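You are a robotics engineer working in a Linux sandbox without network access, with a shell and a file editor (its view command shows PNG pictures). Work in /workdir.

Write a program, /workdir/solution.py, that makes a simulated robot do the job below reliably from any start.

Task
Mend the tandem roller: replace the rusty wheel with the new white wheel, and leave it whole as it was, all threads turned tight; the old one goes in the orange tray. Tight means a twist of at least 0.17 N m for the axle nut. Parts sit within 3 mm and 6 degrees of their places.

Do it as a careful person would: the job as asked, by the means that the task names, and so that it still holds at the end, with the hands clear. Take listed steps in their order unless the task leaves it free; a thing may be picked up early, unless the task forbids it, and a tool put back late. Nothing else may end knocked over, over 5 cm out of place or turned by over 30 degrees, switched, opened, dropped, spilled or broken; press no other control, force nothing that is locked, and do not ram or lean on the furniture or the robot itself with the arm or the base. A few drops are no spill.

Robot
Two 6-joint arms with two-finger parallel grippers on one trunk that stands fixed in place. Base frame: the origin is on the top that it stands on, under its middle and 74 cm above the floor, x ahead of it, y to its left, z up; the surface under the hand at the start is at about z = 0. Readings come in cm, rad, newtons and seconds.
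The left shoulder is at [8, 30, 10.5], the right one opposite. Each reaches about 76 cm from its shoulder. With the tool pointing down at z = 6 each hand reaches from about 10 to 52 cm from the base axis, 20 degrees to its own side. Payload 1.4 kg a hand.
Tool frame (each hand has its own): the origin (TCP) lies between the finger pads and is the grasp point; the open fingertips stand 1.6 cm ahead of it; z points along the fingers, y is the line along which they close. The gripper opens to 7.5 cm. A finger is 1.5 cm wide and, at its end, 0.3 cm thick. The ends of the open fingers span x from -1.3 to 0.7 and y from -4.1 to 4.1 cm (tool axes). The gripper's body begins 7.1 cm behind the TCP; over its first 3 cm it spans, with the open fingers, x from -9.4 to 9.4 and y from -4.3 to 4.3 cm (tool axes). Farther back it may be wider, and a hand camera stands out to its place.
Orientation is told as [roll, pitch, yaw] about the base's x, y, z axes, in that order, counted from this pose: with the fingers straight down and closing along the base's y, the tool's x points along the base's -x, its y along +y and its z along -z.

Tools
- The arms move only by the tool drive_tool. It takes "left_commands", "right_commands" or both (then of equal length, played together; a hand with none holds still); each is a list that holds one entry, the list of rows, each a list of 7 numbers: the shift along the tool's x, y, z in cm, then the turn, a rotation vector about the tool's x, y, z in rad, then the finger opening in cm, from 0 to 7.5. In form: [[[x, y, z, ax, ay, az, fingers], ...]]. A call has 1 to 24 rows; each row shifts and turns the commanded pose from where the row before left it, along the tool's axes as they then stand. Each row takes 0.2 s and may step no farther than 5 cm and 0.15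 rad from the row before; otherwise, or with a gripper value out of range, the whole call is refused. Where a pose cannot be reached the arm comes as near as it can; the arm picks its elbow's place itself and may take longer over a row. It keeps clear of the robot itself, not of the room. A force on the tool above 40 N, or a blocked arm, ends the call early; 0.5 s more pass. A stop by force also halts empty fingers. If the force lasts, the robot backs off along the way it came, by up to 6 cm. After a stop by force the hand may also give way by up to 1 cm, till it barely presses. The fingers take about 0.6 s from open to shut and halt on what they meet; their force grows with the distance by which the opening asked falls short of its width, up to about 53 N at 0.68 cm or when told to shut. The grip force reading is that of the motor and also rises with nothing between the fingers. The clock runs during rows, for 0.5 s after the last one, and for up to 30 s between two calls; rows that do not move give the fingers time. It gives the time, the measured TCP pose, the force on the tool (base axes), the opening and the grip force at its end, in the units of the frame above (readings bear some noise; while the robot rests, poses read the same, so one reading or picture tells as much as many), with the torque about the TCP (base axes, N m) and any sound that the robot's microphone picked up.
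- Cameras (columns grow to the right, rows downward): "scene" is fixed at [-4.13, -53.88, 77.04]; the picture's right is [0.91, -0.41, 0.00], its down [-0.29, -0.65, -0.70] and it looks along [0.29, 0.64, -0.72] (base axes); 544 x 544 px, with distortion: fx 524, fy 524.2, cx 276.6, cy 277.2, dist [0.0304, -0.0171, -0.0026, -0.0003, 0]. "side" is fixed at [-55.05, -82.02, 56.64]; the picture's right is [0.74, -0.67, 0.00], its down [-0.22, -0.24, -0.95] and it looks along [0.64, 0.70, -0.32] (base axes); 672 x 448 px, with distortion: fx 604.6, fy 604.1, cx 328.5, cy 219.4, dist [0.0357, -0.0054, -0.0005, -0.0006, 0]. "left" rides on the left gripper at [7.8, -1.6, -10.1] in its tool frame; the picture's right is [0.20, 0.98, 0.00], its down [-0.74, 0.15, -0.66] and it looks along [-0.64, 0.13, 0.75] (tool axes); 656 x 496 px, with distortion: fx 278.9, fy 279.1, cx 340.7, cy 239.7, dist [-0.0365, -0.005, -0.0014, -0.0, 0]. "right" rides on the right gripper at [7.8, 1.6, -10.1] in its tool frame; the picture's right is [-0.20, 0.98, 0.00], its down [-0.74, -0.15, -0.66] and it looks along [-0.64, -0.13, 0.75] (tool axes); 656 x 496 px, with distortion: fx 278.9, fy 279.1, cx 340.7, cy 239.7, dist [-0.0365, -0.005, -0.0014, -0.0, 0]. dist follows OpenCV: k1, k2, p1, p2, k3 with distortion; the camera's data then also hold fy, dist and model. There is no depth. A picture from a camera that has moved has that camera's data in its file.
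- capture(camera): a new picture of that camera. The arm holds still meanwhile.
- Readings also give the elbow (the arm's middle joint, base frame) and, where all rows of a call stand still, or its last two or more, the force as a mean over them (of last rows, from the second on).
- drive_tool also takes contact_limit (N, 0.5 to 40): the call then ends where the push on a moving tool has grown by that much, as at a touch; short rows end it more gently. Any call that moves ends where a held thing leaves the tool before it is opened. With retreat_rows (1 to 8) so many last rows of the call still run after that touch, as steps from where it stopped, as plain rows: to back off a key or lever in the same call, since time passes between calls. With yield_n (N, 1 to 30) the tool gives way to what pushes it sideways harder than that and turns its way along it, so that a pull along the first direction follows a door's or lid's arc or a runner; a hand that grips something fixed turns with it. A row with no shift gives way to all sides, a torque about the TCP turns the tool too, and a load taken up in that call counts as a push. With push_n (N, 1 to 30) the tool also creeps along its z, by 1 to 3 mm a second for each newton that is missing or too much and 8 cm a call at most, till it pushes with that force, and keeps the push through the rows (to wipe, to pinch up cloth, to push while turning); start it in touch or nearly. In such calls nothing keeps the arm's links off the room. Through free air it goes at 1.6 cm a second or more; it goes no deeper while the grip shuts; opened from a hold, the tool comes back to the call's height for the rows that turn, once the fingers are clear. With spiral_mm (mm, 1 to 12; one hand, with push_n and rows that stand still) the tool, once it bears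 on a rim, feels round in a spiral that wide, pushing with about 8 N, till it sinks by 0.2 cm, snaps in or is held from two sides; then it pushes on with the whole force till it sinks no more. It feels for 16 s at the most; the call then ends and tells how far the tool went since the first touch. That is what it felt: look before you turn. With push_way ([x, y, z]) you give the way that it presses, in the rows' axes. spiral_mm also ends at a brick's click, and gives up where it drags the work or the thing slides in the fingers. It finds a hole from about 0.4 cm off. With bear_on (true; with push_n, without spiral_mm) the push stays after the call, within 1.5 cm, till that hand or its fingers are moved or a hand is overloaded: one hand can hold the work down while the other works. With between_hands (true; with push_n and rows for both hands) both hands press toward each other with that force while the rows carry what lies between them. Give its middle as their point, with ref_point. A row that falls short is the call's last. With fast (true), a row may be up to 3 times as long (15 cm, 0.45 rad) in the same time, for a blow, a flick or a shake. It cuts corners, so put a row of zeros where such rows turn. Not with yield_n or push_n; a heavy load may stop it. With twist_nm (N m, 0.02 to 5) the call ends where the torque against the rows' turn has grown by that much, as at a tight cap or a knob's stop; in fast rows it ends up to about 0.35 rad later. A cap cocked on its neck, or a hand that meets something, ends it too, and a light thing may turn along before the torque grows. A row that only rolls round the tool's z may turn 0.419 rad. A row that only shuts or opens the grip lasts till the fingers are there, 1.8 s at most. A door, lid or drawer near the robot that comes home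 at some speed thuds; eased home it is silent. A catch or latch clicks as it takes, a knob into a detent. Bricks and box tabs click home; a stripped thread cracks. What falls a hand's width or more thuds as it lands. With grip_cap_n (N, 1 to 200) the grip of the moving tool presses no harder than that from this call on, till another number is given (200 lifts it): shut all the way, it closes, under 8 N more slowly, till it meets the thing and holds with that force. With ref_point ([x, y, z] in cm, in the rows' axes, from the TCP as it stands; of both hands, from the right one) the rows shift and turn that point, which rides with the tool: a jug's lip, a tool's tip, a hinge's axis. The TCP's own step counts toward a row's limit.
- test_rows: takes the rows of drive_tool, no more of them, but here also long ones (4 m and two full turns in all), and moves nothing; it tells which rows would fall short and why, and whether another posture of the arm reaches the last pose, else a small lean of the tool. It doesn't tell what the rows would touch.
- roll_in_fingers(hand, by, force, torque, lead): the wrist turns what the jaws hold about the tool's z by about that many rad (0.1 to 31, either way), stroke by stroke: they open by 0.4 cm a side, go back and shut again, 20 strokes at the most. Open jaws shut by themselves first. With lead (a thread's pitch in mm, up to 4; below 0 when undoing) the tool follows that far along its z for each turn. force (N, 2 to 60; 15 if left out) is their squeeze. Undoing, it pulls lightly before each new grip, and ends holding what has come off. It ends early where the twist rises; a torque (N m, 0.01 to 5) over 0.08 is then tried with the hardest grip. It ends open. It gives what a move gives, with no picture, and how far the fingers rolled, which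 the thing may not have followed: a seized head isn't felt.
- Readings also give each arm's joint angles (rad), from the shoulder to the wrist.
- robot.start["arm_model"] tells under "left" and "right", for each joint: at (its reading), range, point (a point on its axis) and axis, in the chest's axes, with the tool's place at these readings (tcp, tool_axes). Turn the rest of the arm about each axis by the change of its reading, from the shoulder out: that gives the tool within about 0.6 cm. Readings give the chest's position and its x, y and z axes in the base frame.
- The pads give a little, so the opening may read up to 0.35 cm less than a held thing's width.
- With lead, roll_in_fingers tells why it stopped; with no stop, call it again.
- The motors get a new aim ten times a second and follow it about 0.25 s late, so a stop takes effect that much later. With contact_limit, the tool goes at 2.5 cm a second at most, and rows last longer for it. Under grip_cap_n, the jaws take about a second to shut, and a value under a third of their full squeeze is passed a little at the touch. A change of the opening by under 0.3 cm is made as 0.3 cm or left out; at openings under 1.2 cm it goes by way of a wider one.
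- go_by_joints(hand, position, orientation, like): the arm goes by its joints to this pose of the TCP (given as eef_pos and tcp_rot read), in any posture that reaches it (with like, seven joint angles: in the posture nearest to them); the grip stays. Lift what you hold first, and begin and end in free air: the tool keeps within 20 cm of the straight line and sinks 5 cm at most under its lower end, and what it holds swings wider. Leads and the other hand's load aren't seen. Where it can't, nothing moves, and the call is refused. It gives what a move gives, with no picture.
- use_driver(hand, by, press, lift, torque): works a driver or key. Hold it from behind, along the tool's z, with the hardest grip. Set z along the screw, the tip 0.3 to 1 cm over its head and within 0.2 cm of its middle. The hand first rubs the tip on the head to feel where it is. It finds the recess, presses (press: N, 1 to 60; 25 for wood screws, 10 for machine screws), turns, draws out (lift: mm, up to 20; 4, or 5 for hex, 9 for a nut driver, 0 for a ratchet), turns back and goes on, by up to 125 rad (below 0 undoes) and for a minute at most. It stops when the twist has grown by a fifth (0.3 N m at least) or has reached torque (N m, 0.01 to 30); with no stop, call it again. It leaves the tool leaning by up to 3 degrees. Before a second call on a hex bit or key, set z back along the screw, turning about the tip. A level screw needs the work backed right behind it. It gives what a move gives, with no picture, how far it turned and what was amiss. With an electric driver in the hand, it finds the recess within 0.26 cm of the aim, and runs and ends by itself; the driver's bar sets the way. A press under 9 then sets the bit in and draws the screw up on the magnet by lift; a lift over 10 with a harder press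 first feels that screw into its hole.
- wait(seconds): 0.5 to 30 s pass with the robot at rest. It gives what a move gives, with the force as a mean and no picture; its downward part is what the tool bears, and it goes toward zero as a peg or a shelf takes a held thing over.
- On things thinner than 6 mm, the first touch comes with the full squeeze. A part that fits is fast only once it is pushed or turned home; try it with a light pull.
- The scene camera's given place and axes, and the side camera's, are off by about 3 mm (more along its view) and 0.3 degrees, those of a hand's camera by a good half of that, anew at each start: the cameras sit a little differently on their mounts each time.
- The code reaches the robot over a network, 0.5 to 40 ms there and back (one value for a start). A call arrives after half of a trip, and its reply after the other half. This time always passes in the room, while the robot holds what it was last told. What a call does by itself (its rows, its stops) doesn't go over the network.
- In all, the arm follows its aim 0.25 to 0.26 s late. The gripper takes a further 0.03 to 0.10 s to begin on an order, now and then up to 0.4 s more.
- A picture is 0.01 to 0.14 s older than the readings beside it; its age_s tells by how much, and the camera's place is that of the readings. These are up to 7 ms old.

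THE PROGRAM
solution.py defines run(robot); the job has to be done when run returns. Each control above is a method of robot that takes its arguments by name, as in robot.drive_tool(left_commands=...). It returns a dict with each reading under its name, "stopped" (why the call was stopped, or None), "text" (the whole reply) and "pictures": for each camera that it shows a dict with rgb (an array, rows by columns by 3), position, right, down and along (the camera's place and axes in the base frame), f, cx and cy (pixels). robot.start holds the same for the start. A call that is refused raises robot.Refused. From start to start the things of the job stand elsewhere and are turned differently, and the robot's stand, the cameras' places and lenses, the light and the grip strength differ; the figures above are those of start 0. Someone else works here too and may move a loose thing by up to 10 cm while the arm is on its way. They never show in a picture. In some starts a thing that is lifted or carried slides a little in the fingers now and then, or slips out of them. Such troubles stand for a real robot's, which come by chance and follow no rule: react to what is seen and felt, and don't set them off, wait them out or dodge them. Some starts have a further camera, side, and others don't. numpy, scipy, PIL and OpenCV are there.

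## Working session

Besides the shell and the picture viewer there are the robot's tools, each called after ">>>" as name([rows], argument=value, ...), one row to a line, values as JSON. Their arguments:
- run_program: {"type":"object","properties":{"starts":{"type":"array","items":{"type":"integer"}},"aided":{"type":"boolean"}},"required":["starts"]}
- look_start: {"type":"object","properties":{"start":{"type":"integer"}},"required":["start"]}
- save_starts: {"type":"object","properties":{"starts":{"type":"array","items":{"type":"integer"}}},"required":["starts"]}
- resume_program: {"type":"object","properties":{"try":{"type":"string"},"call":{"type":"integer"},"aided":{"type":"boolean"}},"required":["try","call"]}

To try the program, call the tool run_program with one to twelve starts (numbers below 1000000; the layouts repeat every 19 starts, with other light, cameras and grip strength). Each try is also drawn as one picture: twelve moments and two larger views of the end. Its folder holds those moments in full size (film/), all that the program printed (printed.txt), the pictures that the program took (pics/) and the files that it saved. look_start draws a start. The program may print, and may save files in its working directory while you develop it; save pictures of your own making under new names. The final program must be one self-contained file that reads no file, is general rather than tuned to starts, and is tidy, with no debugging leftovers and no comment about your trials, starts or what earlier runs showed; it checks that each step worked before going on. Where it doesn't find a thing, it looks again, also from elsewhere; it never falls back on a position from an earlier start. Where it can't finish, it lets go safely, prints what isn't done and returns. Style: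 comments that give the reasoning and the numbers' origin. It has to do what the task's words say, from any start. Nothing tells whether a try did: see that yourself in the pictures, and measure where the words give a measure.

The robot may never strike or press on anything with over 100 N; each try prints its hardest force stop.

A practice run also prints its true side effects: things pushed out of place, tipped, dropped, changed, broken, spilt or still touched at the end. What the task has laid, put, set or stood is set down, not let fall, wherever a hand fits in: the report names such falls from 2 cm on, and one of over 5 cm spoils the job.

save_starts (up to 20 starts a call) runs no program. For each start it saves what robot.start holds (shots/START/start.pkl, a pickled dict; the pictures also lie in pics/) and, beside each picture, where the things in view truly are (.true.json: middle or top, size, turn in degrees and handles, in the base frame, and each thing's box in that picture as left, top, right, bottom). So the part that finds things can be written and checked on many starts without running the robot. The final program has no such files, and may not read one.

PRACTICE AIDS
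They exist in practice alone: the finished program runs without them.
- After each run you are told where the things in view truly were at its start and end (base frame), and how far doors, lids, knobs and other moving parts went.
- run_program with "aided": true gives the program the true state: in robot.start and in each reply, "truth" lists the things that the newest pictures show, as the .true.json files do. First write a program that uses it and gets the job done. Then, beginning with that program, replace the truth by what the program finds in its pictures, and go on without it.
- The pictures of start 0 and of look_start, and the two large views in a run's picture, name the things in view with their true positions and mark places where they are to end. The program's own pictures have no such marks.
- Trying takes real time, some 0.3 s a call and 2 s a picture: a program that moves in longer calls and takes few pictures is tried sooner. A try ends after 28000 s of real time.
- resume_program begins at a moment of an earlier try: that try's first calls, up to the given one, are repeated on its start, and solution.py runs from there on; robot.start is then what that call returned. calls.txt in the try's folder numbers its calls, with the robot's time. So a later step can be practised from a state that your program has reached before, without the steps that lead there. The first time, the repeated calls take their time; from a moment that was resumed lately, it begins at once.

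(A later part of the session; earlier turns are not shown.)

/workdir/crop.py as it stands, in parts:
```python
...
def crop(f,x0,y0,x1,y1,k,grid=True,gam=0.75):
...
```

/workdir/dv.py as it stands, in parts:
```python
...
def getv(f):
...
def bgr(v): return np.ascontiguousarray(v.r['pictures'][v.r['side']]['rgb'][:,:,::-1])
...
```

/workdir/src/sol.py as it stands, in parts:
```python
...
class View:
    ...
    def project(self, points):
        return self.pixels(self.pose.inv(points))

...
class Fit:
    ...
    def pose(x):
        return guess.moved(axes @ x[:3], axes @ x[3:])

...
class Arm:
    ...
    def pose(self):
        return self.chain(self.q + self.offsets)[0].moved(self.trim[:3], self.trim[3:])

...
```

>>> run_program(starts=[11,6,0,3], aided=true)

```text
start 11: the program ran to its end; ended at 303 s after 171 calls; force stops 0; side effects: none; picture: runs/025_start11/film.png
truly, at the start (base frame, cm): white wheel middle [32.8, 14.6, 2.4], turned -90.0 degrees; white wheel middle [21.5, 8.7, 0.8], turned -63.0 degrees; side plate middle [33.5, 11.0, 4.1], turned -90.0 degrees; axle nut middle [32.8, 14.6, 4.2], turned -90.0 degrees; axle nut middle [32.8, 7.4, 4.2], turned -90.0 degrees; rusty wheel middle [32.8, 7.4, 2.4], turned -90.0 degrees; orange tray top [32.8, -12.5, 0.4], turned -90.0 degrees; plate gasket middle [35.8, -33.5, 2.0], turned 0.0 degrees; parts board middle [33.8, -36.5, 0.9], turned -90.0 degrees; backplate middle [35.8, -40.7, 2.1], turned 0.0 degrees; plate nut middle [22.0, -30.7, 1.5], turned -90.0 degrees; orange tray middle [32.8, -12.5, 1.5], turned -90.0 degrees; plate nut middle [22.0, -36.3, 1.5], turned -90.0 degrees; leaflet middle [55.9, 14.2, 13.3], turned -84.0 degrees; thumb turn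 middle [22.0, -42.1, 1.9], turned -90.0 degrees; door offcut middle [37.8, -59.0, 3.2], turned -90.0 degrees
truly, at the end (base frame, cm): white wheel middle [32.8, 14.6, 2.4], turned -90.0 degrees; white wheel middle [21.5, 8.7, 0.8], turned -63.0 degrees; side plate middle [33.5, 11.0, 4.1], turned -90.0 degrees; axle nut middle [19.1, 15.7, 1.2], turned -30.0 degrees; axle nut middle [32.8, 7.4, 4.2], turned -90.0 degrees; rusty wheel middle [32.8, 7.4, 2.4], turned -90.0 degrees; orange tray top [32.8, -12.5, 0.4], turned -90.0 degrees; plate gasket middle [35.8, -33.5, 2.0], turned 0.0 degrees; parts board middle [33.8, -36.5, 0.9], turned -90.0 degrees; backplate middle [35.8, -40.7, 2.1], turned 0.0 degrees; orange tray middle [32.8, -12.5, 1.5], turned -90.0 degrees; plate nut middle [22.0, -30.7, 1.5], turned -90.0 degrees; plate nut middle [22.0, -36.3, 1.5], turned -90.0 degrees; thumb turn middle [22.0, -42.1, 1.9], turned -90.0 degrees; door offcut middle [37.8, -59.0, 3.2], turned -90.0 degrees; leaflet middle [58.9, -59.0, 13.3], turned -90.0 degrees

start 6: the program ran to its end; ended at 177 s after 122 calls; force stops 0; side effects: none; picture: runs/025_start6/film.png
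truly, at the start (base frame, cm): white wheel middle [32.8, 4.6, 2.4], turned -90.0 degrees; white wheel middle [21.1, 6.3, 0.8], turned -80.0 degrees; side plate middle [33.5, 1.0, 4.1], turned -90.0 degrees; axle nut middle [32.8, 4.6, 4.2], turned -90.0 degrees; axle nut middle [32.8, -2.6, 4.2], turned -90.0 degrees; rusty wheel middle [32.8, -2.6, 2.4], turned -90.0 degrees; orange tray top [32.8, -22.5, 0.4], turned -90.0 degrees; orange tray middle [32.8, -22.5, 1.5], turned -90.0 degrees; plate gasket middle [35.8, -43.5, 2.0], turned 0.0 degrees; leaflet middle [53.9, 11.8, 13.3], turned -77.0 degrees; parts board middle [33.8, -46.5, 0.9], turned -90.0 degrees; plate nut middle [22.0, -40.7, 1.5], turned -90.0 degrees; backplate middle [35.8, -50.7, 2.1], turned 0.0 degrees; plate nut middle [22.0, -46.3, 1.5], turned -90.0 degrees; door offcut middle [37.8, -69.0, 3.2], turned -90.0 degrees; leaflet middle [58.9, -69.0, 13.3], turned -90.0 degrees
truly, at the end (base frame, cm): white wheel middle [32.8, 4.6, 2.4], turned -90.0 degrees; white wheel middle [22.6, 4.2, 0.8], turned 137.0 degrees; side plate middle [33.5, 1.0, 4.1], turned -90.0 degrees; axle nut middle [32.8, 4.6, 4.2], turned -90.0 degrees; axle nut middle [32.8, -2.6, 4.2], turned -90.0 degrees; rusty wheel middle [32.8, -2.6, 2.4], turned -90.0 degrees; orange tray top [32.8, -22.5, 0.4], turned -90.0 degrees; orange tray middle [32.8, -22.5, 1.5], turned -90.0 degrees; plate gasket middle [35.8, -43.5, 2.0], turned 0.0 degrees; leaflet middle [53.9, 11.8, 13.3], turned -77.0 degrees; parts board middle [33.8, -46.5, 0.9], turned -90.0 degrees; backplate middle [35.8, -50.7, 2.1], turned 0.0 degrees; plate nut middle [22.0, -40.7, 1.5], turned -90.0 degrees; door offcut middle [37.8,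 -69.0, 3.2], turned -90.0 degrees; leaflet middle [58.9, -69.0, 13.3], turned -90.0 degrees
Trouble: the new white wheel does not lie where it was put.

start 0: the program ran to its end; ended at 256 s after 136 calls; force stops 0; side effects: none; picture: runs/025_start0/film.png
truly, at the start (base frame, cm): white wheel middle [32.8, 4.6, 2.4], turned -90.0 degrees; white wheel middle [18.0, 23.2, 0.8], turned -49.0 degrees; side plate middle [33.5, 1.0, 4.1], turned -90.0 degrees; axle nut middle [32.8, 4.6, 4.2], turned -90.0 degrees; axle nut middle [32.8, -2.6, 4.2], turned -90.0 degrees; rusty wheel middle [32.8, -2.6, 2.4], turned -90.0 degrees; orange tray top [32.8, -22.5, 0.4], turned -90.0 degrees; orange tray middle [32.8, -22.5, 1.5], turned -90.0 degrees; plate gasket middle [35.8, -43.5, 2.0], turned 0.0 degrees; parts board middle [33.8, -46.5, 0.9], turned -90.0 degrees; plate nut middle [22.0, -40.7, 1.5], turned -90.0 degrees; backplate middle [35.8, -50.7, 2.1], turned 0.0 degrees; plate nut middle [22.0, -46.3, 1.5], turned -90.0 degrees; thumb turn middle [22.0, -52.1, 1.9], turned -90.0 degrees; leaflet middle [59.7, 1.9, 13.3], turned -90.0 degrees; door offcut middle [37.8, -69.0, 3.2], turned -90.0 degrees
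truly, at the end (base frame, cm): white wheel middle [32.8, 4.6, 2.4], turned -90.0 degrees; white wheel middle [18.0, 23.2, 0.8], turned -49.0 degrees; side plate middle [33.5, 1.0, 4.1], turned -90.0 degrees; axle nut middle [21.1, 1.6, 1.2], turned 61.0 degrees; axle nut middle [32.8, -2.6, 4.2], turned -90.0 degrees; rusty wheel middle [32.8, -2.6, 2.4], turned -90.0 degrees; orange tray top [32.8, -22.5, 0.4], turned -90.0 degrees; orange tray middle [32.8, -22.5, 1.5], turned -90.0 degrees; leaflet middle [59.7, 1.9, 13.3], turned -90.0 degrees; plate nut middle [22.0, -40.7, 1.5], turned -90.0 degrees

start 3: the program ran to its end; ended at 44 s after 30 calls; force stops 0; side effects: td wheel1 is still touched; picture: runs/025_start3/film.png
truly, at the start (base frame, cm): white wheel middle [32.8, 4.6, 2.4], turned -90.0 degrees; white wheel middle [13.1, 2.0, 0.8], turned 92.0 degrees; side plate middle [33.5, 1.0, 4.1], turned -90.0 degrees; axle nut middle [32.8, 4.6, 4.2], turned -90.0 degrees; axle nut middle [32.8, -2.6, 4.2], turned -90.0 degrees; rusty wheel middle [32.8, -2.6, 2.4], turned -90.0 degrees; orange tray top [32.8, -22.5, 0.4], turned -90.0 degrees; orange tray middle [32.8, -22.5, 1.5], turned -90.0 degrees; plate gasket middle [35.8, -43.5, 2.0], turned 0.0 degrees; parts board middle [33.8, -46.5, 0.9], turned -90.0 degrees; backplate middle [35.8, -50.7, 2.1], turned 0.0 degrees; leaflet middle [54.3, 7.4, 13.3], turned -85.0 degrees; door offcut middle [37.8, -69.0, 3.2], turned -90.0 degrees; leaflet middle [58.9, -69.0, 13.3], turned -90.0 degrees
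truly, at the end (base frame, cm): white wheel middle [32.8, 4.6, 2.4], turned -90.0 degrees; white wheel middle [12.7, 8.7, 2.5], turned 19.0 degrees; side plate middle [33.5, 1.0, 4.1], turned -90.0 degrees; axle nut middle [32.8, 4.6, 4.2], turned -90.0 degrees; axle nut middle [32.8, -2.6, 4.2], turned -90.0 degrees; rusty wheel middle [32.8, -2.6, 2.4], turned -90.0 degrees; orange tray top [32.8, -22.5, 0.4], turned -90.0 degrees; orange tray middle [32.8, -22.5, 1.5], turned -90.0 degrees; plate gasket middle [35.8, -43.5, 2.0], turned 0.0 degrees; parts board middle [33.8, -46.5, 0.9], turned -90.0 degrees; backplate middle [35.8, -50.7, 2.1], turned 0.0 degrees; door offcut middle [37.8, -69.0, 3.2], turned -90.0 degrees; leaflet middle [54.3, 7.4, 13.3], turned -85.0 degrees; leaflet middle [58.9, -69.0, 13.3], turned -90.0 degrees
```

```bash
cd /workdir; grep -v "roll \(-\)\?2[0-9][0-9]" runs/025_start0/log.txt | sed -n '/EXP on edge/,$p' | cut -c1-210
```

```text
[57 128s] === EXP on edge
[58 128s] go right [-1.98 -2.26 10.  ] 49 tilt 0
[58 128s] go left [ 7.07 28.68 11.39] 0 tilt 1
[59 130s]    travel [-8.77  3.21  5.8 ] -> [-8.75  3.17  5.9 ] yaw -60 tilt 0.2 w 3.84 g 0.0 F [0.4, 0.2, -2.0] T 0.02
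[62 138s] look right 148 0.99 corr [ 0.57 -1.02 -0.13] [-2.4  0.9  2.5] at [-1.65 -3.09  9.95] yaw 52 tilt 2.5 w 7.51
[62 138s] go right [-9.38  2.53  1.87] 60 tilt 37
[64 142s]    travel [-9.38  2.53  5.54] -> [-9.43  2.3   5.18] yaw 60 tilt 36.5 w 3.81 g 0.1 F [-1.1, -4.0, -0.8] T 0.06
[65 144s]    travel [-9.38  2.53  1.87] -> [-9.69  2.12  1.97] yaw 60 tilt 36.0 w 3.77 g 0.1 F [-0.6, -4.3, 8.5] T 0.03
[71 148s]    settle 2.63 calls 6
[72 149s]    jaws 1.4 [-9.37  2.66  1.96] yaw 60 tilt 37.2 w 2.21 g 43.3 F [-0.5, -0.8, 3.6] T 0.04
[73 149s] overview scene
[74 149s] look right 32 0.82 corr [-0.07 -0.02 -0.21] [-0.7  0.1  0.2] at [-9.44  2.65  1.74] yaw 60 tilt 36.6 w 2.21
[74 149s] spot axle nut [-11.79   0.27   0.  ]
[74 149s] go right [-12.55   0.64   2.39] 150 tilt 37
[75 151s]    travel [-9.44  2.65  2.82] -> [-9.42  2.68  2.76] yaw 60 tilt 36.7 w 2.21 g 43.6 F [0.9, 0.3, -3.2] T 0.06
[78 159s]    travel [-12.55   0.64   2.29] -> [-12.39   0.49   3.12] yaw 151 tilt 38.8 w 2.21 g 43.4 F [0.1, 0.9, 5.9] T 0.01
[79 160s]    jaws 3.8 [-12.33   0.51   3.21] yaw 151 tilt 38.9 w 3.81 g 0.0 F [-0.4, 0.6, -0.1] T -0.02
[80 162s]    travel [-12.33   0.51   5.31] -> [-12.27   0.63   5.09] yaw 151 tilt 39.0 w 3.81 g 0.2 F [0.4, 0.4, -2.5] T -0.02
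[80 162s] go right [-12.93  -2.56   9.  ] 64 tilt 0
[81 163s]    travel [-12.27   0.63   7.07] -> [-12.3    0.67   6.97] yaw 151 tilt 39.1 w 7.51 g 0.0 F [-0.3, 0.1, -2.4] T 0.03
[84 169s] look right 115 0.93 corr [ 0.   -0.2   0.04] [-0.3 -0.3 -0. ] at [-12.81  -2.93   8.99] yaw 64 tilt 0.3 w 7.51
[84 169s]    NOT1 axle nut 19 0.34 [-11.54  -0.04   1.24] tilt 0.1 yaw -6.5 0.58 true [-11.7   0.6  -0.2] tilt 90 yaw 61.0
[84 169s]    NOT5 axle nut 19 0.34 [-11.54  -0.04   1.24] tilt 0.1 yaw -6.5 0.58 true [-11.7   0.6  -0.2] tilt 90 yaw 61.0
[84 169s]    NOT85 axle nut 31 0.55 [-12.28   1.29   0.11] tilt 24.5 yaw -3.1 0.75 true [-11.7   0.6  -0.2] tilt 90 yaw 61.0
[84 169s] go right [-12.93  -2.56   9.  ] 98 tilt 0
[86 172s] look right 86 0.91 corr [ 0.17 -0.15 -0.04] [ 0.2 -0.  -0.4] at [-12.88  -2.82   8.86] yaw 98 tilt 0.1 w 7.51
[86 172s]    NOT1 axle nut 14 0.25 [-11.58  -0.01   1.15] tilt 0.1 yaw -6.5 0.77 true [-11.7   0.6  -0.2] tilt 90 yaw 61.0
[86 172s]    NOT5 axle nut 14 0.25 [-11.58  -0.01   1.15] tilt 0.1 yaw -6.5 0.77 true [-11.7   0.6  -0.2] tilt 90 yaw 61.0
[86 172s]    NOT85 axle nut 29 0.52 [-11.23   0.21   1.17] tilt 93.4 yaw -48.3 1.0 true [-11.7   0.6  -0.2] tilt 90 yaw 61.0
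[87 172s] overview scene
[87 172s] go right [  6.95 -30.29  12.15] 0 tilt 1
[89 178s] overview scene
[89 178s] go left [-13.18   3.43   9.  ] -62 tilt 0
[91 183s] look left 115 0.92 corr [-0.04 -0.    0.06] [-0.2 -0.  -0. ] at [-13.35   3.28   8.96] yaw -62 tilt 0.3 w 7.51
[91 183s]    NOT1 axle nut 26 0.46 [-11.89   0.6    0.  ] tilt 0.2 yaw -0.0 0.98 true [-11.7   0.6  -0.2] tilt 90 yaw 61.0
[91 183s]    NOT5 axle nut 26 0.46 [-11.89   0.6    0.  ] tilt 0.2 yaw -0.0 0.98 true [-11.7   0.6  -0.2] tilt 90 yaw 61.0
[91 183s]    seen85 axle nut 40 0.71 [-12.18   0.59   0.25] tilt 34.8 yaw -0.8 1.0 true [-11.7   0.6  -0.2] tilt 90 yaw 61.0
[91 183s] go left [-11.5    0.58   2.14] -13 tilt 21
[93 188s] look left 30 1.0 corr [ 0.07 -0.12 -0.01] [-0.2 -0.1 -0.2] at [-11.39   0.61   5.34] yaw -13 tilt 20.5 w 3.81
[93 188s]    NOT1 axle nut 19 0.34 [-12.15   0.67   0.29] tilt 34.8 yaw -1.1 0.96 true [-11.7   0.6  -0.2] tilt 90 yaw 61.0
[93 188s]    NOT4 axle nut 19 0.34 [-12.15   0.67   0.29] tilt 34.8 yaw -1.1 0.96 true [-11.7   0.6  -0.2] tilt 90 yaw 61.0
[93 188s]    NOT51 axle nut 32 0.57 [-11.07   0.09   1.11] tilt 86.2 yaw -36.4 0.98 true [-11.7   0.6  -0.2] tilt 90 yaw 61.0
[94 188s] overview side
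[94 188s] go left [-8.86  6.13  9.  ] -52 tilt 0
[95 190s]    travel [-11.39   0.61   5.66] -> [-11.29   0.47   5.7 ] yaw -13 tilt 20.4 w 7.51 g 0.0 F [-2.7, 2.2, -0.9] T -0.06
[97 193s] look left 117 0.91 corr [-0.03  0.16 -0.  ] [0.1 0.1 0.3] at [-9.01  6.23  9.08] yaw -52 tilt 0.4 w 7.51
[97 193s]    NOT1 axle nut 0 0.0 [-7.03  3.75  0.  ] tilt 0.0 yaw -0.0 0.0 true [-11.7   0.6  -0.2] tilt 90 yaw 61.0
[97 193s]    NOT4 axle nut 29 0.52 [ 2.21 -5.78  1.56] tilt 0.9 yaw -0.0 1.0 true [ 0.  -3.6  3.6] tilt 0 yaw -90.0
[97 193s]    seen68 axle nut 25 0.62 [-11.78   0.36   1.55] tilt 176.8 yaw -180.0 0.9 true [-11.7   0.6  -0.2] tilt 90 yaw 61.0
[97 193s] go left [-8.86  6.13  9.  ] -18 tilt 0
[99 196s] look left 76 0.96 corr [-0.14 -0.09  0.04] [ 0.   0.1 -0.4] at [-8.95  6.12  8.93] yaw -19 tilt 0.4 w 7.51
[99 196s]    NOT1 axle nut 2 0.04 [-6.83  3.97  0.01] tilt 0.0 yaw -0.0 0.0 true [-11.7   0.6  -0.2] tilt 90 yaw 61.0
[99 196s]    NOT5 axle nut 2 0.04 [-6.83  3.97  0.01] tilt 0.0 yaw -0.0 0.0 true [-11.7   0.6  -0.2] tilt 90 yaw 61.0
[99 196s]    NOT85 axle nut 31 0.55 [-11.78   0.35   1.25] tilt 172.1 yaw 180.0 0.87 true [-11.7   0.6  -0.2] tilt 90 yaw 61.0
[99 196s] go right [ -9.59 -42.6   14.  ] -34 tilt 0
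[99 196s] go left [ 7.07 28.68 11.39] 0 tilt 1
[102 203s] overview scene
[102 203s] go right [ -6.8  -24.54  14.  ] 17 tilt 0
[104 207s] look right 101 0.97 corr [-0.07  0.14  0.15] [ 0.5 -0.3 -0.1] at [ -6.9  -24.23  14.06] yaw 17 tilt 0.9 w 7.51
[104 207s] go right [ -2.64 -30.09   9.  ] 2 tilt 0
[106 209s] look right 71 0.89 corr [ 0.1   0.29 -0.  ] [ 0.3 -0.2  0.4] at [ -2.49 -29.91   8.85] yaw 2 tilt 0.2 w 7.51
[106 209s]    NOT1 axle nut 8 0.14 [  0.45 -30.27   3.4 ] tilt 0.0 yaw -0.0 0.0 true [ 0.  -3.6  3.6] tilt 0 yaw -90.0
[106 209s]    NOT2 axle nut 8 0.14 [  0.45 -30.27   3.4 ] tilt 0.0 yaw -0.0 0.0 true [ 0.  -3.6  3.6] tilt 0 yaw -90.0
[106 209s]    NOT34 axle nut 37 0.66 [ -0.04 -30.47   4.62] tilt 91.0 yaw 177.6 0.0 true [ 0.  -3.6  3.6] tilt 0 yaw -90.0
[106 209s] go right [ -2.64 -30.09   9.  ] 36 tilt 0
[108 211s] look right 63 0.98 corr [ 0.09 -0.08 -0.05] [-0.1 -0.1 -0.4] at [ -2.65 -30.26   8.95] yaw 35 tilt 0.3 w 7.51
[108 211s]    NOT1 axle nut 8 0.14 [  0.2  -30.03   3.38] tilt 0.0 yaw 0.0 0.0 true [ 0.  -3.6  3.6] tilt 0 yaw -90.0
[108 211s]    NOT4 axle nut 31 0.55 [1.59 1.1  1.34] tilt 0.7 yaw 0.0 1.0 true [ 0.  -3.6  3.6] tilt 0 yaw -90.0
[108 211s]    NOT68 axle nut 30 0.54 [1.25 1.11 1.33] tilt 18.0 yaw -0.4 1.0 true [ 0.  -3.6  3.6] tilt 0 yaw -90.0
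[108 211s] go right [ -4.16 -17.06   9.  ] 31 tilt 0
[110 214s] look right 121 0.91 corr [-0.05 -0.15  0.  ] [-0.3 -0.1  0.1] at [ -4.4  -17.33   8.85] yaw 32 tilt 0.2 w 7.51
[110 214s]    NOT1 axle nut 2 0.04 [ -1.57 -15.56   0.  ] tilt 0.0 yaw -0.0 0.0 true [ 0.  -3.6  3.6] tilt 0 yaw -90.0
[110 214s]    NOT5 axle nut 2 0.04 [ -1.57 -15.56   0.  ] tilt 0.0 yaw -0.0 0.0 true [ 0.  -3.6  3.6] tilt 0 yaw -90.0
[110 214s]    NOT85 axle nut 28 0.5 [-12.47   1.45   1.03] tilt 87.0 yaw -39.5 1.0 true [-11.7   0.6  -0.2] tilt 90 yaw 61.0
[110 214s] go right [ -4.16 -17.06   9.  ] 66 tilt 0
[112 217s] look right 93 0.92 corr [ 0.03  0.01 -0.04] [ 0.1  0.1 -0.1] at [ -4.15 -16.98   8.89] yaw 65 tilt 0.3 w 7.51
[112 217s]    NOT1 axle nut 7 0.12 [ -1.65 -15.42   0.  ] tilt 0.0 yaw 0.0 0.0 true [ 0.  -3.6  3.6] tilt 0 yaw -90.0
[112 217s]    NOT5 axle nut 7 0.12 [ -1.65 -15.42   0.  ] tilt 0.0 yaw 0.0 0.0 true [ 0.  -3.6  3.6] tilt 0 yaw -90.0
[112 217s]    seen85 axle nut 34 0.69 [-12.51   1.47   1.08] tilt 91.5 yaw -43.3 1.0 true [-11.7   0.6  -0.2] tilt 90 yaw 61.0
[113 217s] overview scene
[113 217s] go right [-12.2  -15.67  14.  ] 46 tilt 0
[114 220s]    travel [ -4.15 -16.98   9.62] -> [ -3.97 -16.85   9.8 ] yaw 65 tilt 0.3 w 7.51 g 0.1 F [0.2, -0.8, -2.6] T -0.03
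[116 221s] look right 97 0.97 corr [-0.12 -0.02  0.01] [-0.   0.1  0.2] at [-12.32 -15.75  14.11] yaw 46 tilt 0.5 w 7.51
[116 221s] go right [-13.37  -8.54   9.  ] 59 tilt 0
[118 224s] look right 99 0.92 corr [ 0.09 -0.06  0.04] [-0.3  0.1 -0.1] at [-13.41  -8.61   8.87] yaw 59 tilt 0.6 w 7.51
[118 224s]    NOT1 axle nut 4 0.07 [-11.51  -5.94   0.02] tilt 0.0 yaw -0.0 0.0 true [-11.7   0.6  -0.2] tilt 90 yaw 61.0
[118 224s]    NOT4 axle nut 4 0.07 [-11.51  -5.94   0.02] tilt 0.0 yaw -0.0 0.0 true [-11.7   0.6  -0.2] tilt 90 yaw 61.0
[118 224s]    NOT68 axle nut 26 0.46 [-12.32   1.3    1.17] tilt 84.9 yaw -36.7 1.0 true [-11.7   0.6  -0.2] tilt 90 yaw 61.0
[118 224s] go right [-13.37  -8.54   9.  ] 93 tilt 0
[120 227s] look right 86 0.88 corr [ 0.01 -0.03 -0.11] [0.1 0.  0.1] at [-13.3   -8.63   8.82] yaw 93 tilt 0.2 w 7.51
[120 227s]    NOT1 axle nut 2 0.04 [-11.75  -6.09  -0.01] tilt 0.0 yaw -0.0 0.0 true [-11.7   0.6  -0.2] tilt 90 yaw 61.0
[120 227s]    NOT5 axle nut 29 0.52 [ 2.18 -1.59  1.53] tilt 0.8 yaw 0.0 1.0 true [ 0.  -3.6  3.6] tilt 0 yaw -90.0
[120 227s]    seen85 axle nut 40 0.71 [-12.42   1.43   1.13] tilt 89.8 yaw -40.6 1.0 true [-11.7   0.6  -0.2] tilt 90 yaw 61.0
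[120 227s] go right [-11.79   0.85   3.06] 60 tilt 0
[122 230s] look right 98 0.88 corr [ 0.07  0.03 -0.04] [-0.1 -0.  -0. ] at [-11.61   0.7    6.44] yaw 60 tilt 0.2 w 3.81
[122 230s]    NOT1 axle nut 12 0.21 [-12.2    1.44   1.14] tilt 89.5 yaw -40.4 0.88 true [-11.7   0.6  -0.2] tilt 90 yaw 61.0
[122 230s]    NOT4 axle nut 12 0.21 [-12.2    1.44   1.14] tilt 89.5 yaw -40.4 0.88 true [-11.7   0.6  -0.2] tilt 90 yaw 61.0
[122 230s]    NOT51 axle nut 28 0.5 [-12.28   1.21   1.17] tilt 83.8 yaw -37.8 0.87 true [-11.7   0.6  -0.2] tilt 90 yaw 61.0
[122 230s] go right [-0.16 -3.9   9.  ] 45 tilt 0
[124 234s] look right 146 0.97 corr [-0.11  0.04  0.07] [ 0.1 -0.1  0.2] at [-0.2  -3.97  9.09] yaw 45 tilt 0.5 w 7.51
[124 234s]    NOT1 axle nut 9 0.16 [ 2.18 -1.5   1.45] tilt 0.1 yaw -0.0 0.33 true [ 0.  -3.6  3.6] tilt 0 yaw -90.0
[124 234s]    NOT5 axle nut 9 0.16 [ 2.18 -1.5   1.45] tilt 0.1 yaw -0.0 0.33 true [ 0.  -3.6  3.6] tilt 0 yaw -90.0
[124 234s]    seen85 axle nut 36 0.64 [-11.4    0.72   0.4 ] tilt 38.7 yaw -0.8 1.0 true [-11.7   0.6  -0.2] tilt 90 yaw 61.0
[124 234s] go right [-0.16 -3.9   9.  ] 80 tilt 0
[126 237s] look right 146 0.99 corr [ 0.09 -0.13 -0.15] [ 0.1  0.3 -0.2] at [-0.02 -4.06  8.46] yaw 79 tilt 0.8 w 7.51
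[126 237s]    NOT1 axle nut 9 0.16 [ 1.99 -1.67  1.36] tilt 0.1 yaw 0.0 0.35 true [ 0.  -3.6  3.6] tilt 0 yaw -90.0
[126 237s]    NOT5 axle nut 28 0.5 [-12.21   1.05  -0.04] tilt 0.0 yaw 0.0 1.0 true [-11.7   0.6  -0.2] tilt 90 yaw 61.0
[126 237s]    seen85 axle nut 43 0.77 [-11.63   0.9    0.37] tilt 25.1 yaw 0.4 1.0 true [-11.7   0.6  -0.2] tilt 90 yaw 61.0
[126 237s] go right [-12.45   0.74   2.01] 14 tilt 25
[128 242s] look right 75 0.85 corr [ 0.03 -0.02  0.03] [-0.6  0.1  0.4] at [-12.66   0.58   4.7 ] yaw 15 tilt 24.3 w 3.81
[128 242s]    NOT1 axle nut 33 0.59 [-11.27   0.79   0.29] tilt 25.1 yaw 0.4 1.0 true [-11.7   0.6  -0.2] tilt 90 yaw 61.0
[128 242s]    NOT3 axle nut 33 0.59 [-11.27   0.79   0.29] tilt 25.1 yaw 0.4 1.0 true [-11.7   0.6  -0.2] tilt 90 yaw 61.0
[128 242s]    seen34 axle nut 46 0.82 [-11.05   0.12   1.16] tilt 89.7 yaw -36.4 1.0 true [-11.7   0.6  -0.2] tilt 90 yaw 61.0
[128 242s] go right [-11.73   0.63   3.06] 105 tilt 0
[129 244s]    travel [-12.66   0.58   6.54] -> [-12.53   0.66   6.69] yaw 14 tilt 24.8 w 3.81 g 0.1 F [0.1, -0.5, -2.0] T 0.02
[131 249s] look right 63 0.95 corr [-0.13  0.12  0.07] [ 0.5 -0.2  0. ] at [-11.72   0.78   6.61] yaw 105 tilt 0.5 w 3.81
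[131 249s]    NOT1 axle nut 32 0.57 [-11.12   0.24   1.23] tilt 89.9 yaw -34.0 1.0 true [-11.7   0.6  -0.2] tilt 90 yaw 61.0
[131 249s]    NOT4 axle nut 32 0.57 [-11.12   0.24   1.23] tilt 89.9 yaw -34.0 1.0 true [-11.7   0.6  -0.2] tilt 90 yaw 61.0
[131 249s]    NOT51 axle nut 32 0.57 [-11.2    0.16   1.26] tilt 97.2 yaw -49.7 1.0 true [-11.7   0.6  -0.2] tilt 90 yaw 61.0
[132 249s] overview scene
[132 249s] go right [-21.2  -10.47  14.  ] 74 tilt 0
[134 253s] look right 94 0.9 corr [-0.   -0.09  0.07] [-0.1 -0.2 -0.3] at [-21.18 -10.55  14.12] yaw 74 tilt 0.2 w 7.51
[134 253s] go right [-25.23  -3.93   9.  ] 87 tilt 0
[135 255s] !! ["right hand out of reach, approached as far as the arm can: row 5 (row 5: the arm would meet the robot's body; "]
[136 256s] Traceback (most recent call last):
  File "/workdir/src/exp.py", line 20, in both
    try: (tumble_nut if job.robot.start['left_eef_pos'][2] < 11.5 else tumble_wheel)(job)
         ~~~~~~~~~~~~~~~~~~~~~~~~~~~~~~~~~~~~~~~~~~~~~~~~~~~~~~~~~~~~~~~~~~~~~~~~~~~^^^^^
  File "/workdir/src/exp.py", line 9, in tumble_nut
    job.search(nut, lambda: job.approach(nut, None))
    ~~~~~~~~~~^^^^^^^^^^^^^^^^^^^^^^^^^^^^^^^^^^^^^^
  File "/workdir/src/sol.py", line 1024, in search
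    found = confirm()
  File "/workdir/src/exp.py", line 9, in <lambda>
    job.search(nut, lambda: job.approach(nut, None))
                            ~~~~~~~~~~~~^^^^^^^^^^^
  File "/workdir/src/sol.py", line 1093, in approach
    if (part.lost or self.beyond(part.pose) > 5) and not self.inspect(part):  # it may be the leaflet's picture
                                                         ~~~~~~~~~~~~^^^^^^
  File "/workdir/src/sol.py", line 1009, in inspect
    self.go(arm, self.vantage(arm, thing.pose.p, 9, twist, max(3.0, self.beyond(thing.pose))), 7.5)
    ~~~~~~~^^^^^^^^^^^^^^^^^^^^^^^^^^^^^^^^^^^^^^^^^^^^^^^^^^^^^^^^^^^^^^^^^^^^^^^^^^^^^^^^^^^^^^^^
  File "/workdir/src/dev.py", line 47, in g
    r = f(self, *a, **k)
  File "/workdir/src/sol.py", line 877, in go
    arm.follow(poses[1:])
    ~~~~~~~~~~^^^^^^^^^^^
  File "/workdir/src/sol.py", line 713, in follow
    stop = self.send(aims[i:i + 22], free and i + 22 >= len(aims))
  File "/workdir/src/sol.py", line 679, in send
    raise Trouble(f"a move of the {self.side} hand fell short")
sol.Trouble: a move of the right hand fell short
```

```bash
cd /workdir && sed -n '/EXP on edge/,$p' runs/025_start3/log.txt | cut -c1-260
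```

```text
[6 9s] === EXP on edge
[7 9s] go left [-2.01  2.23 10.  ] -48 tilt 0
[7 9s] go right [  7.68 -30.7   12.67] 0 tilt 1
[8 11s]    travel [-19.78   0.74   6.11] -> [-19.8    0.74   6.  ] yaw 60 tilt 0.7 w 6.3 g 0.0 F [1.1, -0.4, -1.4] T 0.03
[12 20s] look left 128 0.96 corr [-0.29  0.88 -0.15] [ 0.5  2.9 -3.2] at [-2.39  2.99  9.86] yaw -51 tilt 2.8 w 7.49
[12 20s] go left [-18.81  -0.01   1.87] -15 tilt 37
[14 25s]    travel [-18.81  -0.01   6.  ] -> [-18.68   0.01   6.08] yaw -15 tilt 37.1 w 6.3 g 0.1 F [-2.4, 4.0, 0.3] T -0.07
[15 27s]    travel [-18.81  -0.01   1.87] -> [-18.95   0.15   1.94] yaw -15 tilt 37.5 w 6.3 g 0.0 F [0.7, 0.0, 2.6] T -0.08
[21 32s]    settle 1.1 calls 6
[22 33s]    jaws 3.8 [-18.85   0.11   1.94] yaw -14 tilt 37.7 w 4.55 g 57.2 F [0.3, -0.4, 2.5] T -0.03
[23 33s] overview scene
[24 33s] look left 0 0.0 NOFIX [0. 0. 0.] [0. 0. 0.] at [-18.85   0.11   1.94] yaw -14 tilt 37.7 w 4.55
[24 33s] spot new white wheel [-20.13   7.38   0.  ]
[24 33s] go left [-20.24   8.14   3.64] -75 tilt 37
[25 34s]    travel [-18.85   0.11   3.03] -> [-18.65  -0.12   2.6 ] yaw -14 tilt 37.4 w 4.55 g 57.0 F [0.4, -1.1, -2.4] T 0.0
[26 36s]    travel [-18.85   0.11   3.33] -> [-18.84  -0.07   3.08] yaw -15 tilt 37.4 w 4.55 g 57.3 F [2.3, -2.3, -1.3] T -0.03
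[29 43s] !! ["left hand out of reach, approached as far as the arm can: row 4 (row 4: the arm would meet the robot's body; s"]
[30 44s] Traceback (most recent call last):
  File "/workdir/src/exp.py", line 20, in both
    try: (tumble_nut if job.robot.start['left_eef_pos'][2] < 11.5 else tumble_wheel)(job)
         ~~~~~~~~~~~~~~~~~~~~~~~~~~~~~~~~~~~~~~~~~~~~~~~~~~~~~~~~~~~~~~~~~~~~~~~~~~~^^^^^
  File "/workdir/src/exp.py", line 15, in tumble_wheel
    dev.log('=== EXP on edge'); flipped(w); job.roll_over(w)
                                            ~~~~~~~~~~~~~^^^
  File "/workdir/src/sol.py", line 1156, in roll_over
    arm.travel(tool.moved(-0.1 * Z), 0.5, free=False)
    ~~~~~~~~~~^^^^^^^^^^^^^^^^^^^^^^^^^^^^^^^^^^^^^^^
  File "/workdir/src/dev.py", line 47, in g
    r = f(self, *a, **k)
  File "/workdir/src/sol.py", line 718, in travel
    self.follow(self.between(self.pose, goal, step), free)
    ~~~~~~~~~~~^^^^^^^^^^^^^^^^^^^^^^^^^^^^^^^^^^^^^^^^^^^
  File "/workdir/src/sol.py", line 713, in follow
    stop = self.send(aims[i:i + 22], free and i + 22 >= len(aims))
  File "/workdir/src/sol.py", line 679, in send
    raise Trouble(f"a move of the {self.side} hand fell short")
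sol.Trouble: a move of the left hand fell short
```

```bash
cd /workdir && cat mont.py crop.py; cat > tmp/edge.py <<'E'
import sys; sys.path.insert(0,'/workdir')
from dv import *
import glob
ims=[]
for f in ['v0084_right','v0086_right','v0091_left','v0093_left','v0097_left','v0112_right','v0120_right','v0122_right','v0128_right','v0131_right','v0126_right','v0099_left']:
    v=getv(f'runs/025_start0/{f}.pkl'); c=v.O((-11.7,0.6,1.2)); u,w=v.project(c[None])[0]
    r=int(2.2*v.f[0]/np.linalg.norm(v.pose.p-c))
    ims.append(crop(bgr(v),int(u-r),int(w-r),int(u+r),int(w+r),300/(2*r),grid=False))
    if f=='v0084_right': print([t for t in v.r['truth'] if t['name']=='axle nut'])
ims=[cv2.resize(i,(300,300)) for i in ims]
cv2.imwrite('tmp/o.png',np.vstack([np.hstack(ims[i:i+4]) for i in range(0,12,4)]))
E
python tmp/edge.py
```

```text
import sys,pickle,cv2,numpy as np
def load(f):
    if f.endswith('.pkl'):
        r=pickle.load(open(f,'rb')); return list(r['pictures'].values())[0]['rgb'][:,:,::-1].copy()
    return cv2.imread(f)
def mont(ims,out,cols=2):
    h=max(i.shape[0] for i in ims);w=max(i.shape[1] for i in ims)
    ims=[cv2.copyMakeBorder(i,0,h-i.shape[0],0,w-i.shape[1],0) for i in ims]
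    while len(ims)%cols: ims.append(ims[0]*0)
    cv2.imwrite(out,np.vstack([np.hstack(ims[i:i+cols]) for i in range(0,len(ims),cols)]))
if __name__=='__main__':
    ims=[]
    for f in sys.argv[3:]:
        im=load(f); cv2.putText(im,f.split('/')[-1],(5,im.shape[0]-8),0,0.6,(0,255,255),2); ims.append(im)
    mont(ims,sys.argv[1],int(sys.argv[2]))
import sys,cv2
from mont import *
def crop(f,x0,y0,x1,y1,k,grid=True,gam=0.75):
    im=load(f) if isinstance(f,str) else f
    im=((im[y0:y1,x0:x1]/255.)**gam*255).astype('uint8')
    im=cv2.resize(im,None,fx=k,fy=k,interpolation=cv2.INTER_CUBIC)
    if grid:
        for x in range((x0+19)//20*20,x1,20):
            X=int((x-x0+.5)*k); cv2.line(im,(X,0),(X,8),(0,255,255),1); cv2.putText(im,str(x),(X-12,20),0,0.4,(0,255,255),1)
        for y in range((y0+19)//20*20,y1,20):
            Y=int((y-y0+.5)*k); cv2.line(im,(0,Y),(8,Y),(0,255,255),1); cv2.putText(im,str(y),(10,Y+4),0,0.4,(0,255,255),1)
    return im
[{'name': 'axle nut', 'centre': [21.1, 1.6, 1.2], 'size': [2.4, 2.4, 1.3], 'yaw': 61.0, 'tilt': 90, 'foot_top_z': [-0.2, 2.6]}, {'name': 'axle nut', 'centre': [32.8, -2.6, 4.2], 'size': [2.4, 2.4, 1.3], 'yaw': -90.0, 'tilt': 0, 'foot_top_z': [3.6, 4.9]}]
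```

View /workdir/tmp/o.png

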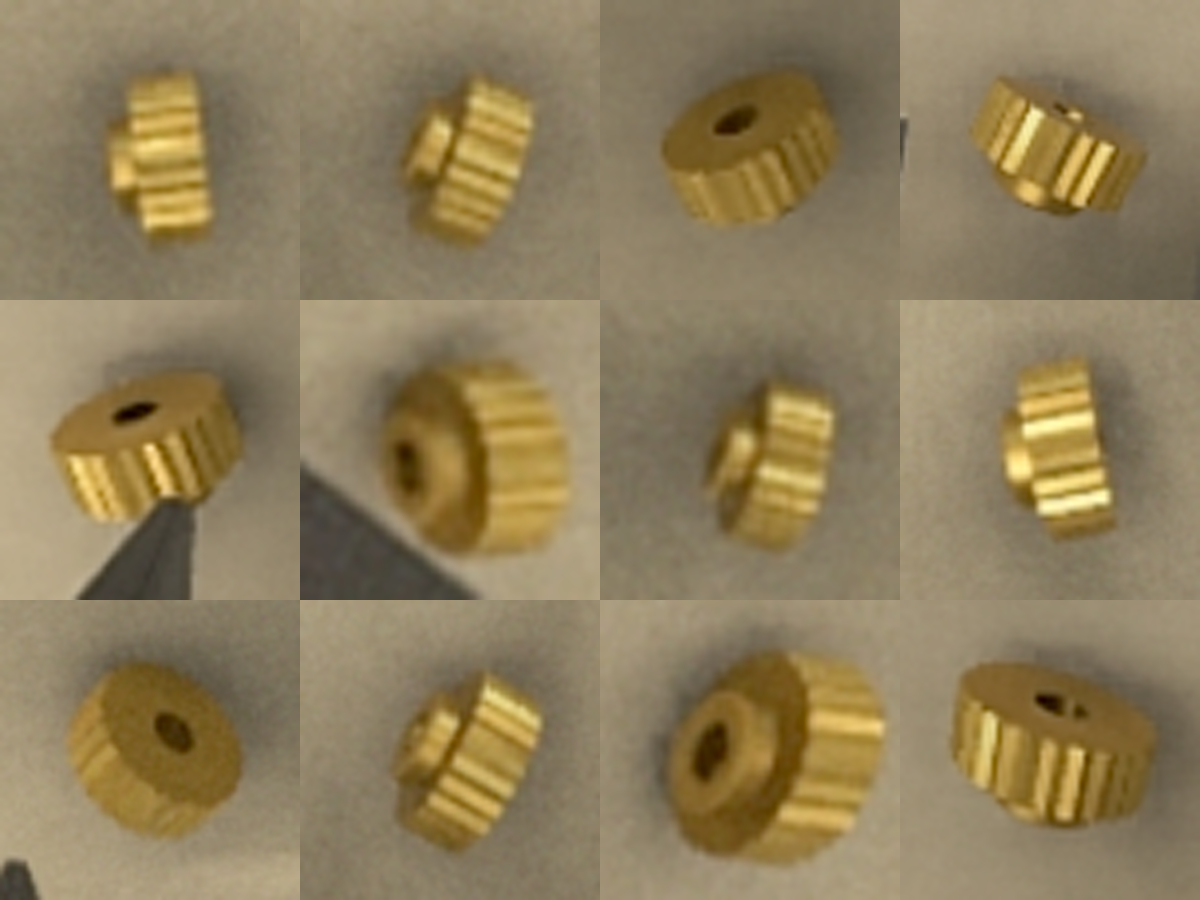

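```bash
cd /workdir && sed -n '/EXP on edge/,$p' runs/025_start6/log.txt | cut -c1-175 | grep -v "look \|travel"
```

```text
[18 27s] === EXP on edge
[19 27s] go right [-1.94 -2.29 10.  ] 49 tilt 0
[19 27s] go left [ 6.51 21.55 12.66] 0 tilt 1
[23 36s] go right [-12.1    4.4    1.87] 75 tilt 37
[31 46s]    settle 2.77 calls 6
[32 47s]    jaws 3.8 [-12.16   4.21   1.91] yaw 75 tilt 36.7 w 4.67 g 50.5 F [0.0, -0.7, 2.0] T 0.0
[33 47s] overview scene
[34 47s] spot new white wheel [-9.65 -1.01  0.  ]
[34 47s] go right [-10.16  -0.73   3.89] 150 tilt 37
[39 58s]    jaws 6.3 [-10.1   -1.07   4.09] yaw 150 tilt 37.6 w 6.26 g 0.1 F [-0.3, 1.6, -0.3] T -0.01
[40 59s] === EXP recover
[40 59s] go right [-11.12  -3.97   9.  ] 61 tilt 0
[44 66s]    NOT1 new white wheel 12 0.14 [-9.49 -1.73  1.84] tilt 0.1 yaw 106.1 0.43 true [-10.1  -0.3  -0.9] tilt 90 yaw 59.0
[44 66s]    NOT5 new white wheel 12 0.14 [-9.49 -1.73  1.84] tilt 0.1 yaw 106.1 0.43 true [-10.1  -0.3  -0.9] tilt 90 yaw 59.0
[44 66s]    NOT120 new white wheel 42 0.38 [-10.49   0.16   2.12] tilt 88.2 yaw -35.8 0.47 true [-10.1  -0.3  -0.9] tilt 90 yaw 59.0
[44 66s] go right [-11.12  -3.97   9.  ] 95 tilt 0
[46 70s]    NOT1 new white wheel 14 0.16 [-9.65 -1.31  1.88] tilt 0.0 yaw 106.1 0.47 true [-10.1  -0.3  -0.9] tilt 90 yaw 59.0
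[46 70s]    NOT5 new white wheel 14 0.16 [-9.65 -1.31  1.88] tilt 0.0 yaw 106.1 0.47 true [-10.1  -0.3  -0.9] tilt 90 yaw 59.0
[46 70s]    NOT120 new white wheel 38 0.34 [-10.53   0.2    2.43] tilt 93.0 yaw -42.4 0.12 true [-10.1  -0.3  -0.9] tilt 90 yaw 59.0
[47 70s] overview scene
[47 70s] go left [-2.23  8.98  9.  ] -41 tilt 0
[47 70s] go right [  7.82 -29.94  12.23] 0 tilt 1
[50 78s]    NOT1 new white wheel 14 0.16 [0.07 6.95 3.39] tilt 0.1 yaw 0.0 0.07 true [0.  3.6 1.6] tilt 0 yaw -90.0
[50 78s]    NOT4 new white wheel 14 0.16 [0.07 6.95 3.39] tilt 0.1 yaw 0.0 0.07 true [0.  3.6 1.6] tilt 0 yaw -90.0
[50 78s]    seen96 new white wheel 70 0.64 [11.58  4.79  1.37] tilt 43.5 yaw 1.6 1.0 true [0.  3.6 1.6] tilt 0 yaw -90.0
[50 78s] go left [-2.23  8.98  9.  ] -6 tilt 0
[52 82s]    NOT1 new white wheel 10 0.12 [0.13 7.04 3.39] tilt 0.1 yaw 0.0 0.37 true [0.  3.6 1.6] tilt 0 yaw -90.0
[52 82s]    NOT5 new white wheel 10 0.12 [0.13 7.04 3.39] tilt 0.1 yaw 0.0 0.37 true [0.  3.6 1.6] tilt 0 yaw -90.0
[52 82s]    seen120 new white wheel 71 0.64 [ 9.71 12.47  1.41] tilt 40.9 yaw 1.3 1.0 true [0.  3.6 1.6] tilt 0 yaw -90.0
[52 82s] go left [ 6.51 21.55 12.66] 0 tilt 1
[54 86s] overview scene
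[54 86s] go left [-11.58   2.13   9.  ] -62 tilt 0
[56 90s]    NOT1 new white wheel 28 0.32 [-10.05  -0.39   0.14] tilt 0.2 yaw -0.0 0.05 true [-10.1  -0.3  -0.9] tilt 90 yaw 59.0
[56 90s]    NOT5 new white wheel 28 0.32 [-10.05  -0.39   0.14] tilt 0.2 yaw -0.0 0.05 true [-10.1  -0.3  -0.9] tilt 90 yaw 59.0
[56 90s]    NOT120 new white wheel 56 0.57 [-2.63 -5.    4.76] tilt 45.4 yaw -0.2 0.39 true [0.  3.6 1.6] tilt 0 yaw -90.0
[56 90s] go left [-11.58   2.13   9.  ] -28 tilt 0
[58 93s]    NOT1 new white wheel 29 0.33 [-10.16  -0.45   0.02] tilt 0.2 yaw -0.0 0.39 true [-10.1  -0.3  -0.9] tilt 90 yaw 59.0
[58 93s]    NOT5 new white wheel 29 0.33 [-10.16  -0.45   0.02] tilt 0.2 yaw -0.0 0.39 true [-10.1  -0.3  -0.9] tilt 90 yaw 59.0
[58 93s]    seen120 new white wheel 94 0.85 [-10.8    0.06   2.35] tilt 89.3 yaw -31.2 0.54 true [-10.1  -0.3  -0.9] tilt 90 yaw 59.0
[58 93s] go left [-10.14  -0.34   4.21] -60 tilt 0
[60 98s]    seen1 new white wheel 95 0.87 [-10.84   0.02   2.36] tilt 89.6 yaw -30.9 0.65 true [-10.1  -0.3  -0.9] tilt 90 yaw 59.0
[60 98s] go left [-10.16  -0.38   4.21] -60 tilt 0
[62 99s]    seen1 new white wheel 94 0.85 [-10.85   0.04   2.37] tilt 89.4 yaw -30.8 0.55 true [-10.1  -0.3  -0.9] tilt 90 yaw 59.0
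[62 99s] go left [-10.17  -0.36   3.61] -31 tilt 0
[65 104s]    jaws 3.8 [-10.31  -0.41   3.56] yaw -31 tilt 0.2 w 4.69 g 51.1 F [0.3, 2.1, 3.3] T -0.03
[66 104s] overview scene
[67 104s] spot new white wheel [-15.66   0.46   0.  ]
[67 104s] go left [-15.97   1.17   3.24] -75 tilt 37
[71 112s]    jaws 6.3 [-15.91   1.13   3.27] yaw -75 tilt 37.5 w 6.28 g 0.1 F [-0.5, 0.6, 0.3] T 0.03
[72 113s] go left [-16.71   3.22   9.  ] -70 tilt 0
[75 117s]    NOT1 new white wheel 8 0.09 [-15.95   0.13   1.59] tilt 0.1 yaw -44.0 0.25 true [-16.    2.3   0. ] tilt 180 yaw 78.0
[75 117s]    seen5 new white wheel 83 0.94 [-16.05   2.28   0.07] tilt 0.3 yaw 0.0 1.0 true [-16.    2.3   0. ] tilt 180 yaw 78.0
[75 117s] go left [-16.05   2.28   1.87] -75 tilt 0
[77 120s]    NOT1 new white wheel 85 0.97 [-15.99   2.31   0.06] tilt 0.8 yaw 0.0 0.35 true [-16.    2.3   0. ] tilt 180 yaw 78.0
[77 120s]    NOT2 new white wheel 85 0.97 [-15.99   2.31   0.06] tilt 0.8 yaw 0.0 0.35 true [-16.    2.3   0. ] tilt 180 yaw 78.0
[77 120s]    NOT48 new white wheel 85 0.97 [-16.01   2.33   0.1 ] tilt 1.4 yaw -0.1 0.35 true [-16.    2.3   0. ] tilt 180 yaw 78.0
[78 120s] overview scene
[78 120s] go left [ 6.51 21.55 12.66] 0 tilt 1
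[81 126s] overview scene
[81 126s] go left [-17.23   5.26   9.  ] -70 tilt 0
[83 131s]    seen1 new white wheel 84 0.95 [-16.01   2.29  -0.  ] tilt 0.2 yaw 0.0 1.0 true [-16.    2.3   0. ] tilt 180 yaw 78.0
[83 131s]    seen5 new white wheel 85 0.97 [-16.01   2.28  -0.01] tilt 0.2 yaw -0.0 1.0 true [-16.    2.3   0. ] tilt 180 yaw 78.0
[83 131s] go left [-16.01   2.28   1.79] -30 tilt 0
[85 134s]    seen1 new white wheel 83 0.94 [-15.98   2.29   0.04] tilt 0.2 yaw -0.0 0.71 true [-16.    2.3   0. ] tilt 180 yaw 78.0
[88 137s]    settle 0.66 calls 2
[89 138s]    jaws 3.8 [-15.97   2.38   1.77] yaw -30 tilt 0.1 w 4.6 g 48.1 F [-1.7, 3.3, -0.9] T -0.02
[91 139s]    held new white wheel 70 0.8 [-15.86   2.33   0.91] tilt 1.1 yaw -30.0 [-0.14 -0.01  1.83] x [-0.11 -0.01  0.1   0.   -0.02  0.  ] true [-15.9   2.4   0.9] tilt 18
[92 139s] overview scene
[93 139s] spot new white wheel [-15.71   9.46   0.  ]
[93 139s] go left [-15.75   9.55   1.83] -60 tilt 1
[96 143s]    held new white wheel 73 0.83 [-15.68   9.51   1.11] tilt 0.0 yaw -60.2 [-0.16 -0.    1.85] x [-0.02  0.01  0.02 -0.    0.   -0.  ] true [-15.7   9.6   1.2] tilt 1
[98 145s]    jaws 6.3 [-15.87   9.86   1.77] yaw -60 tilt 1.9 w 6.3 g 0.0 F [-1.0, -1.1, -0.1] T 0.03
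[100 146s]    NOT1 new white wheel 84 0.95 [-15.91   9.88   0.08] tilt 0.5 yaw -60.5 0.02 true [-15.8   9.8   0. ] tilt 180 yaw 48.0
[100 146s]    NOT1 new white wheel 84 0.95 [-15.91   9.88   0.08] tilt 0.5 yaw -60.5 0.02 true [-15.8   9.8   0. ] tilt 180 yaw 48.0
[100 146s]    NOT24 new white wheel 85 0.97 [-15.93   9.91   0.13] tilt 1.1 yaw -60.6 0.02 true [-15.8   9.8   0. ] tilt 180 yaw 48.0
[100 146s] PRINT Trouble: the new white wheel does not lie where it was put.
[100 146s] RECOVER left None
[101 148s]    jaws 7.5 [-15.88   9.88   4.42] yaw -60 tilt 1.8 w 7.5 g 0.0 F [-0.6, -0.2, -1.5] T -0.01
[101 148s] go left [-16.46  10.85   9.  ] -62 tilt 0
[104 151s]    seen1 new white wheel 80 0.91 [-15.86   9.79  -0.01] tilt 0.1 yaw -60.5 1.0 true [-15.8   9.8   0. ] tilt 180 yaw 48.0
[104 151s]    seen4 new white wheel 81 0.92 [-15.86   9.8    0.01] tilt 0.1 yaw -0.0 1.0 true [-15.8   9.8   0. ] tilt 180 yaw 48.0
[104 151s] go left [-15.86   9.8    1.81] -105 tilt 0
[106 155s]    seen1 new white wheel 86 0.98 [-15.82   9.81  -0.  ] tilt 0.4 yaw -0.0 0.47 true [-15.8   9.8   0. ] tilt 180 yaw 48.0
[106 155s] === EXP lean
[106 155s] go left [-15.82   9.81   1.8 ] -105 tilt 0
[108 156s]    seen1 new white wheel 83 0.94 [-15.82   9.8   -0.04] tilt 0.4 yaw -0.0 0.46 true [-15.8   9.8   0. ] tilt 180 yaw 48.0
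[110 158s]    jaws 3.8 [-15.82   9.85   1.71] yaw -105 tilt 0.3 w 4.69 g 52.0 F [-1.4, 0.0, 3.9] T 0.02
[112 160s]    held new white wheel 80 0.91 [-15.84   9.74   1.3 ] tilt 0.6 yaw -105.0 [ 0.01 -0.    1.82] x [ 0.06 -0.    0.07 -0.    0.01  0.  ] true [-15.9   9.7   1.3] tilt
[112 160s] go left [-5.62  3.01  3.42] -15 tilt 1
[114 164s]    held new white wheel 75 0.85 [-5.66  3.06  4.53] tilt 1.9 yaw -15.3 [-0.06 -0.02  1.86] x [-0.07 -0.02  0.05  0.   -0.03 -0.  ] true [-5.6  3.1  4.5] tilt 179 ya
[115 165s]    jaws 6.3 [-5.76  3.06  6.42] yaw -15 tilt 1.2 w 6.3 g 0.0 F [0.0, -0.2, 0.0] T 0.0
[116 166s] === EXP recover
[116 166s] go left [-7.53  5.43  9.  ] -52 tilt 0
[118 169s]    NOT1 new white wheel 15 0.17 [-5.62  3.02  4.47] tilt 0.1 yaw -15.3 0.08 true [0.  3.6 1.6] tilt 0 yaw -90.0
[118 169s]    seen5 new white wheel 81 0.93 [-10.24   3.17  -0.03] tilt 0.1 yaw -0.0 1.0 true [-10.2   3.2   0. ] tilt 180 yaw 137.0
[118 169s] go left [-10.24   3.17   1.77] -15 tilt 0
[120 172s]    seen1 new white wheel 85 0.97 [-10.28   3.15   0.03] tilt 0.1 yaw -0.0 0.98 true [-10.2   3.2   0. ] tilt 180 yaw 137.0
[120 172s] go left [ 6.51 21.55 12.66] 0 tilt 1
```

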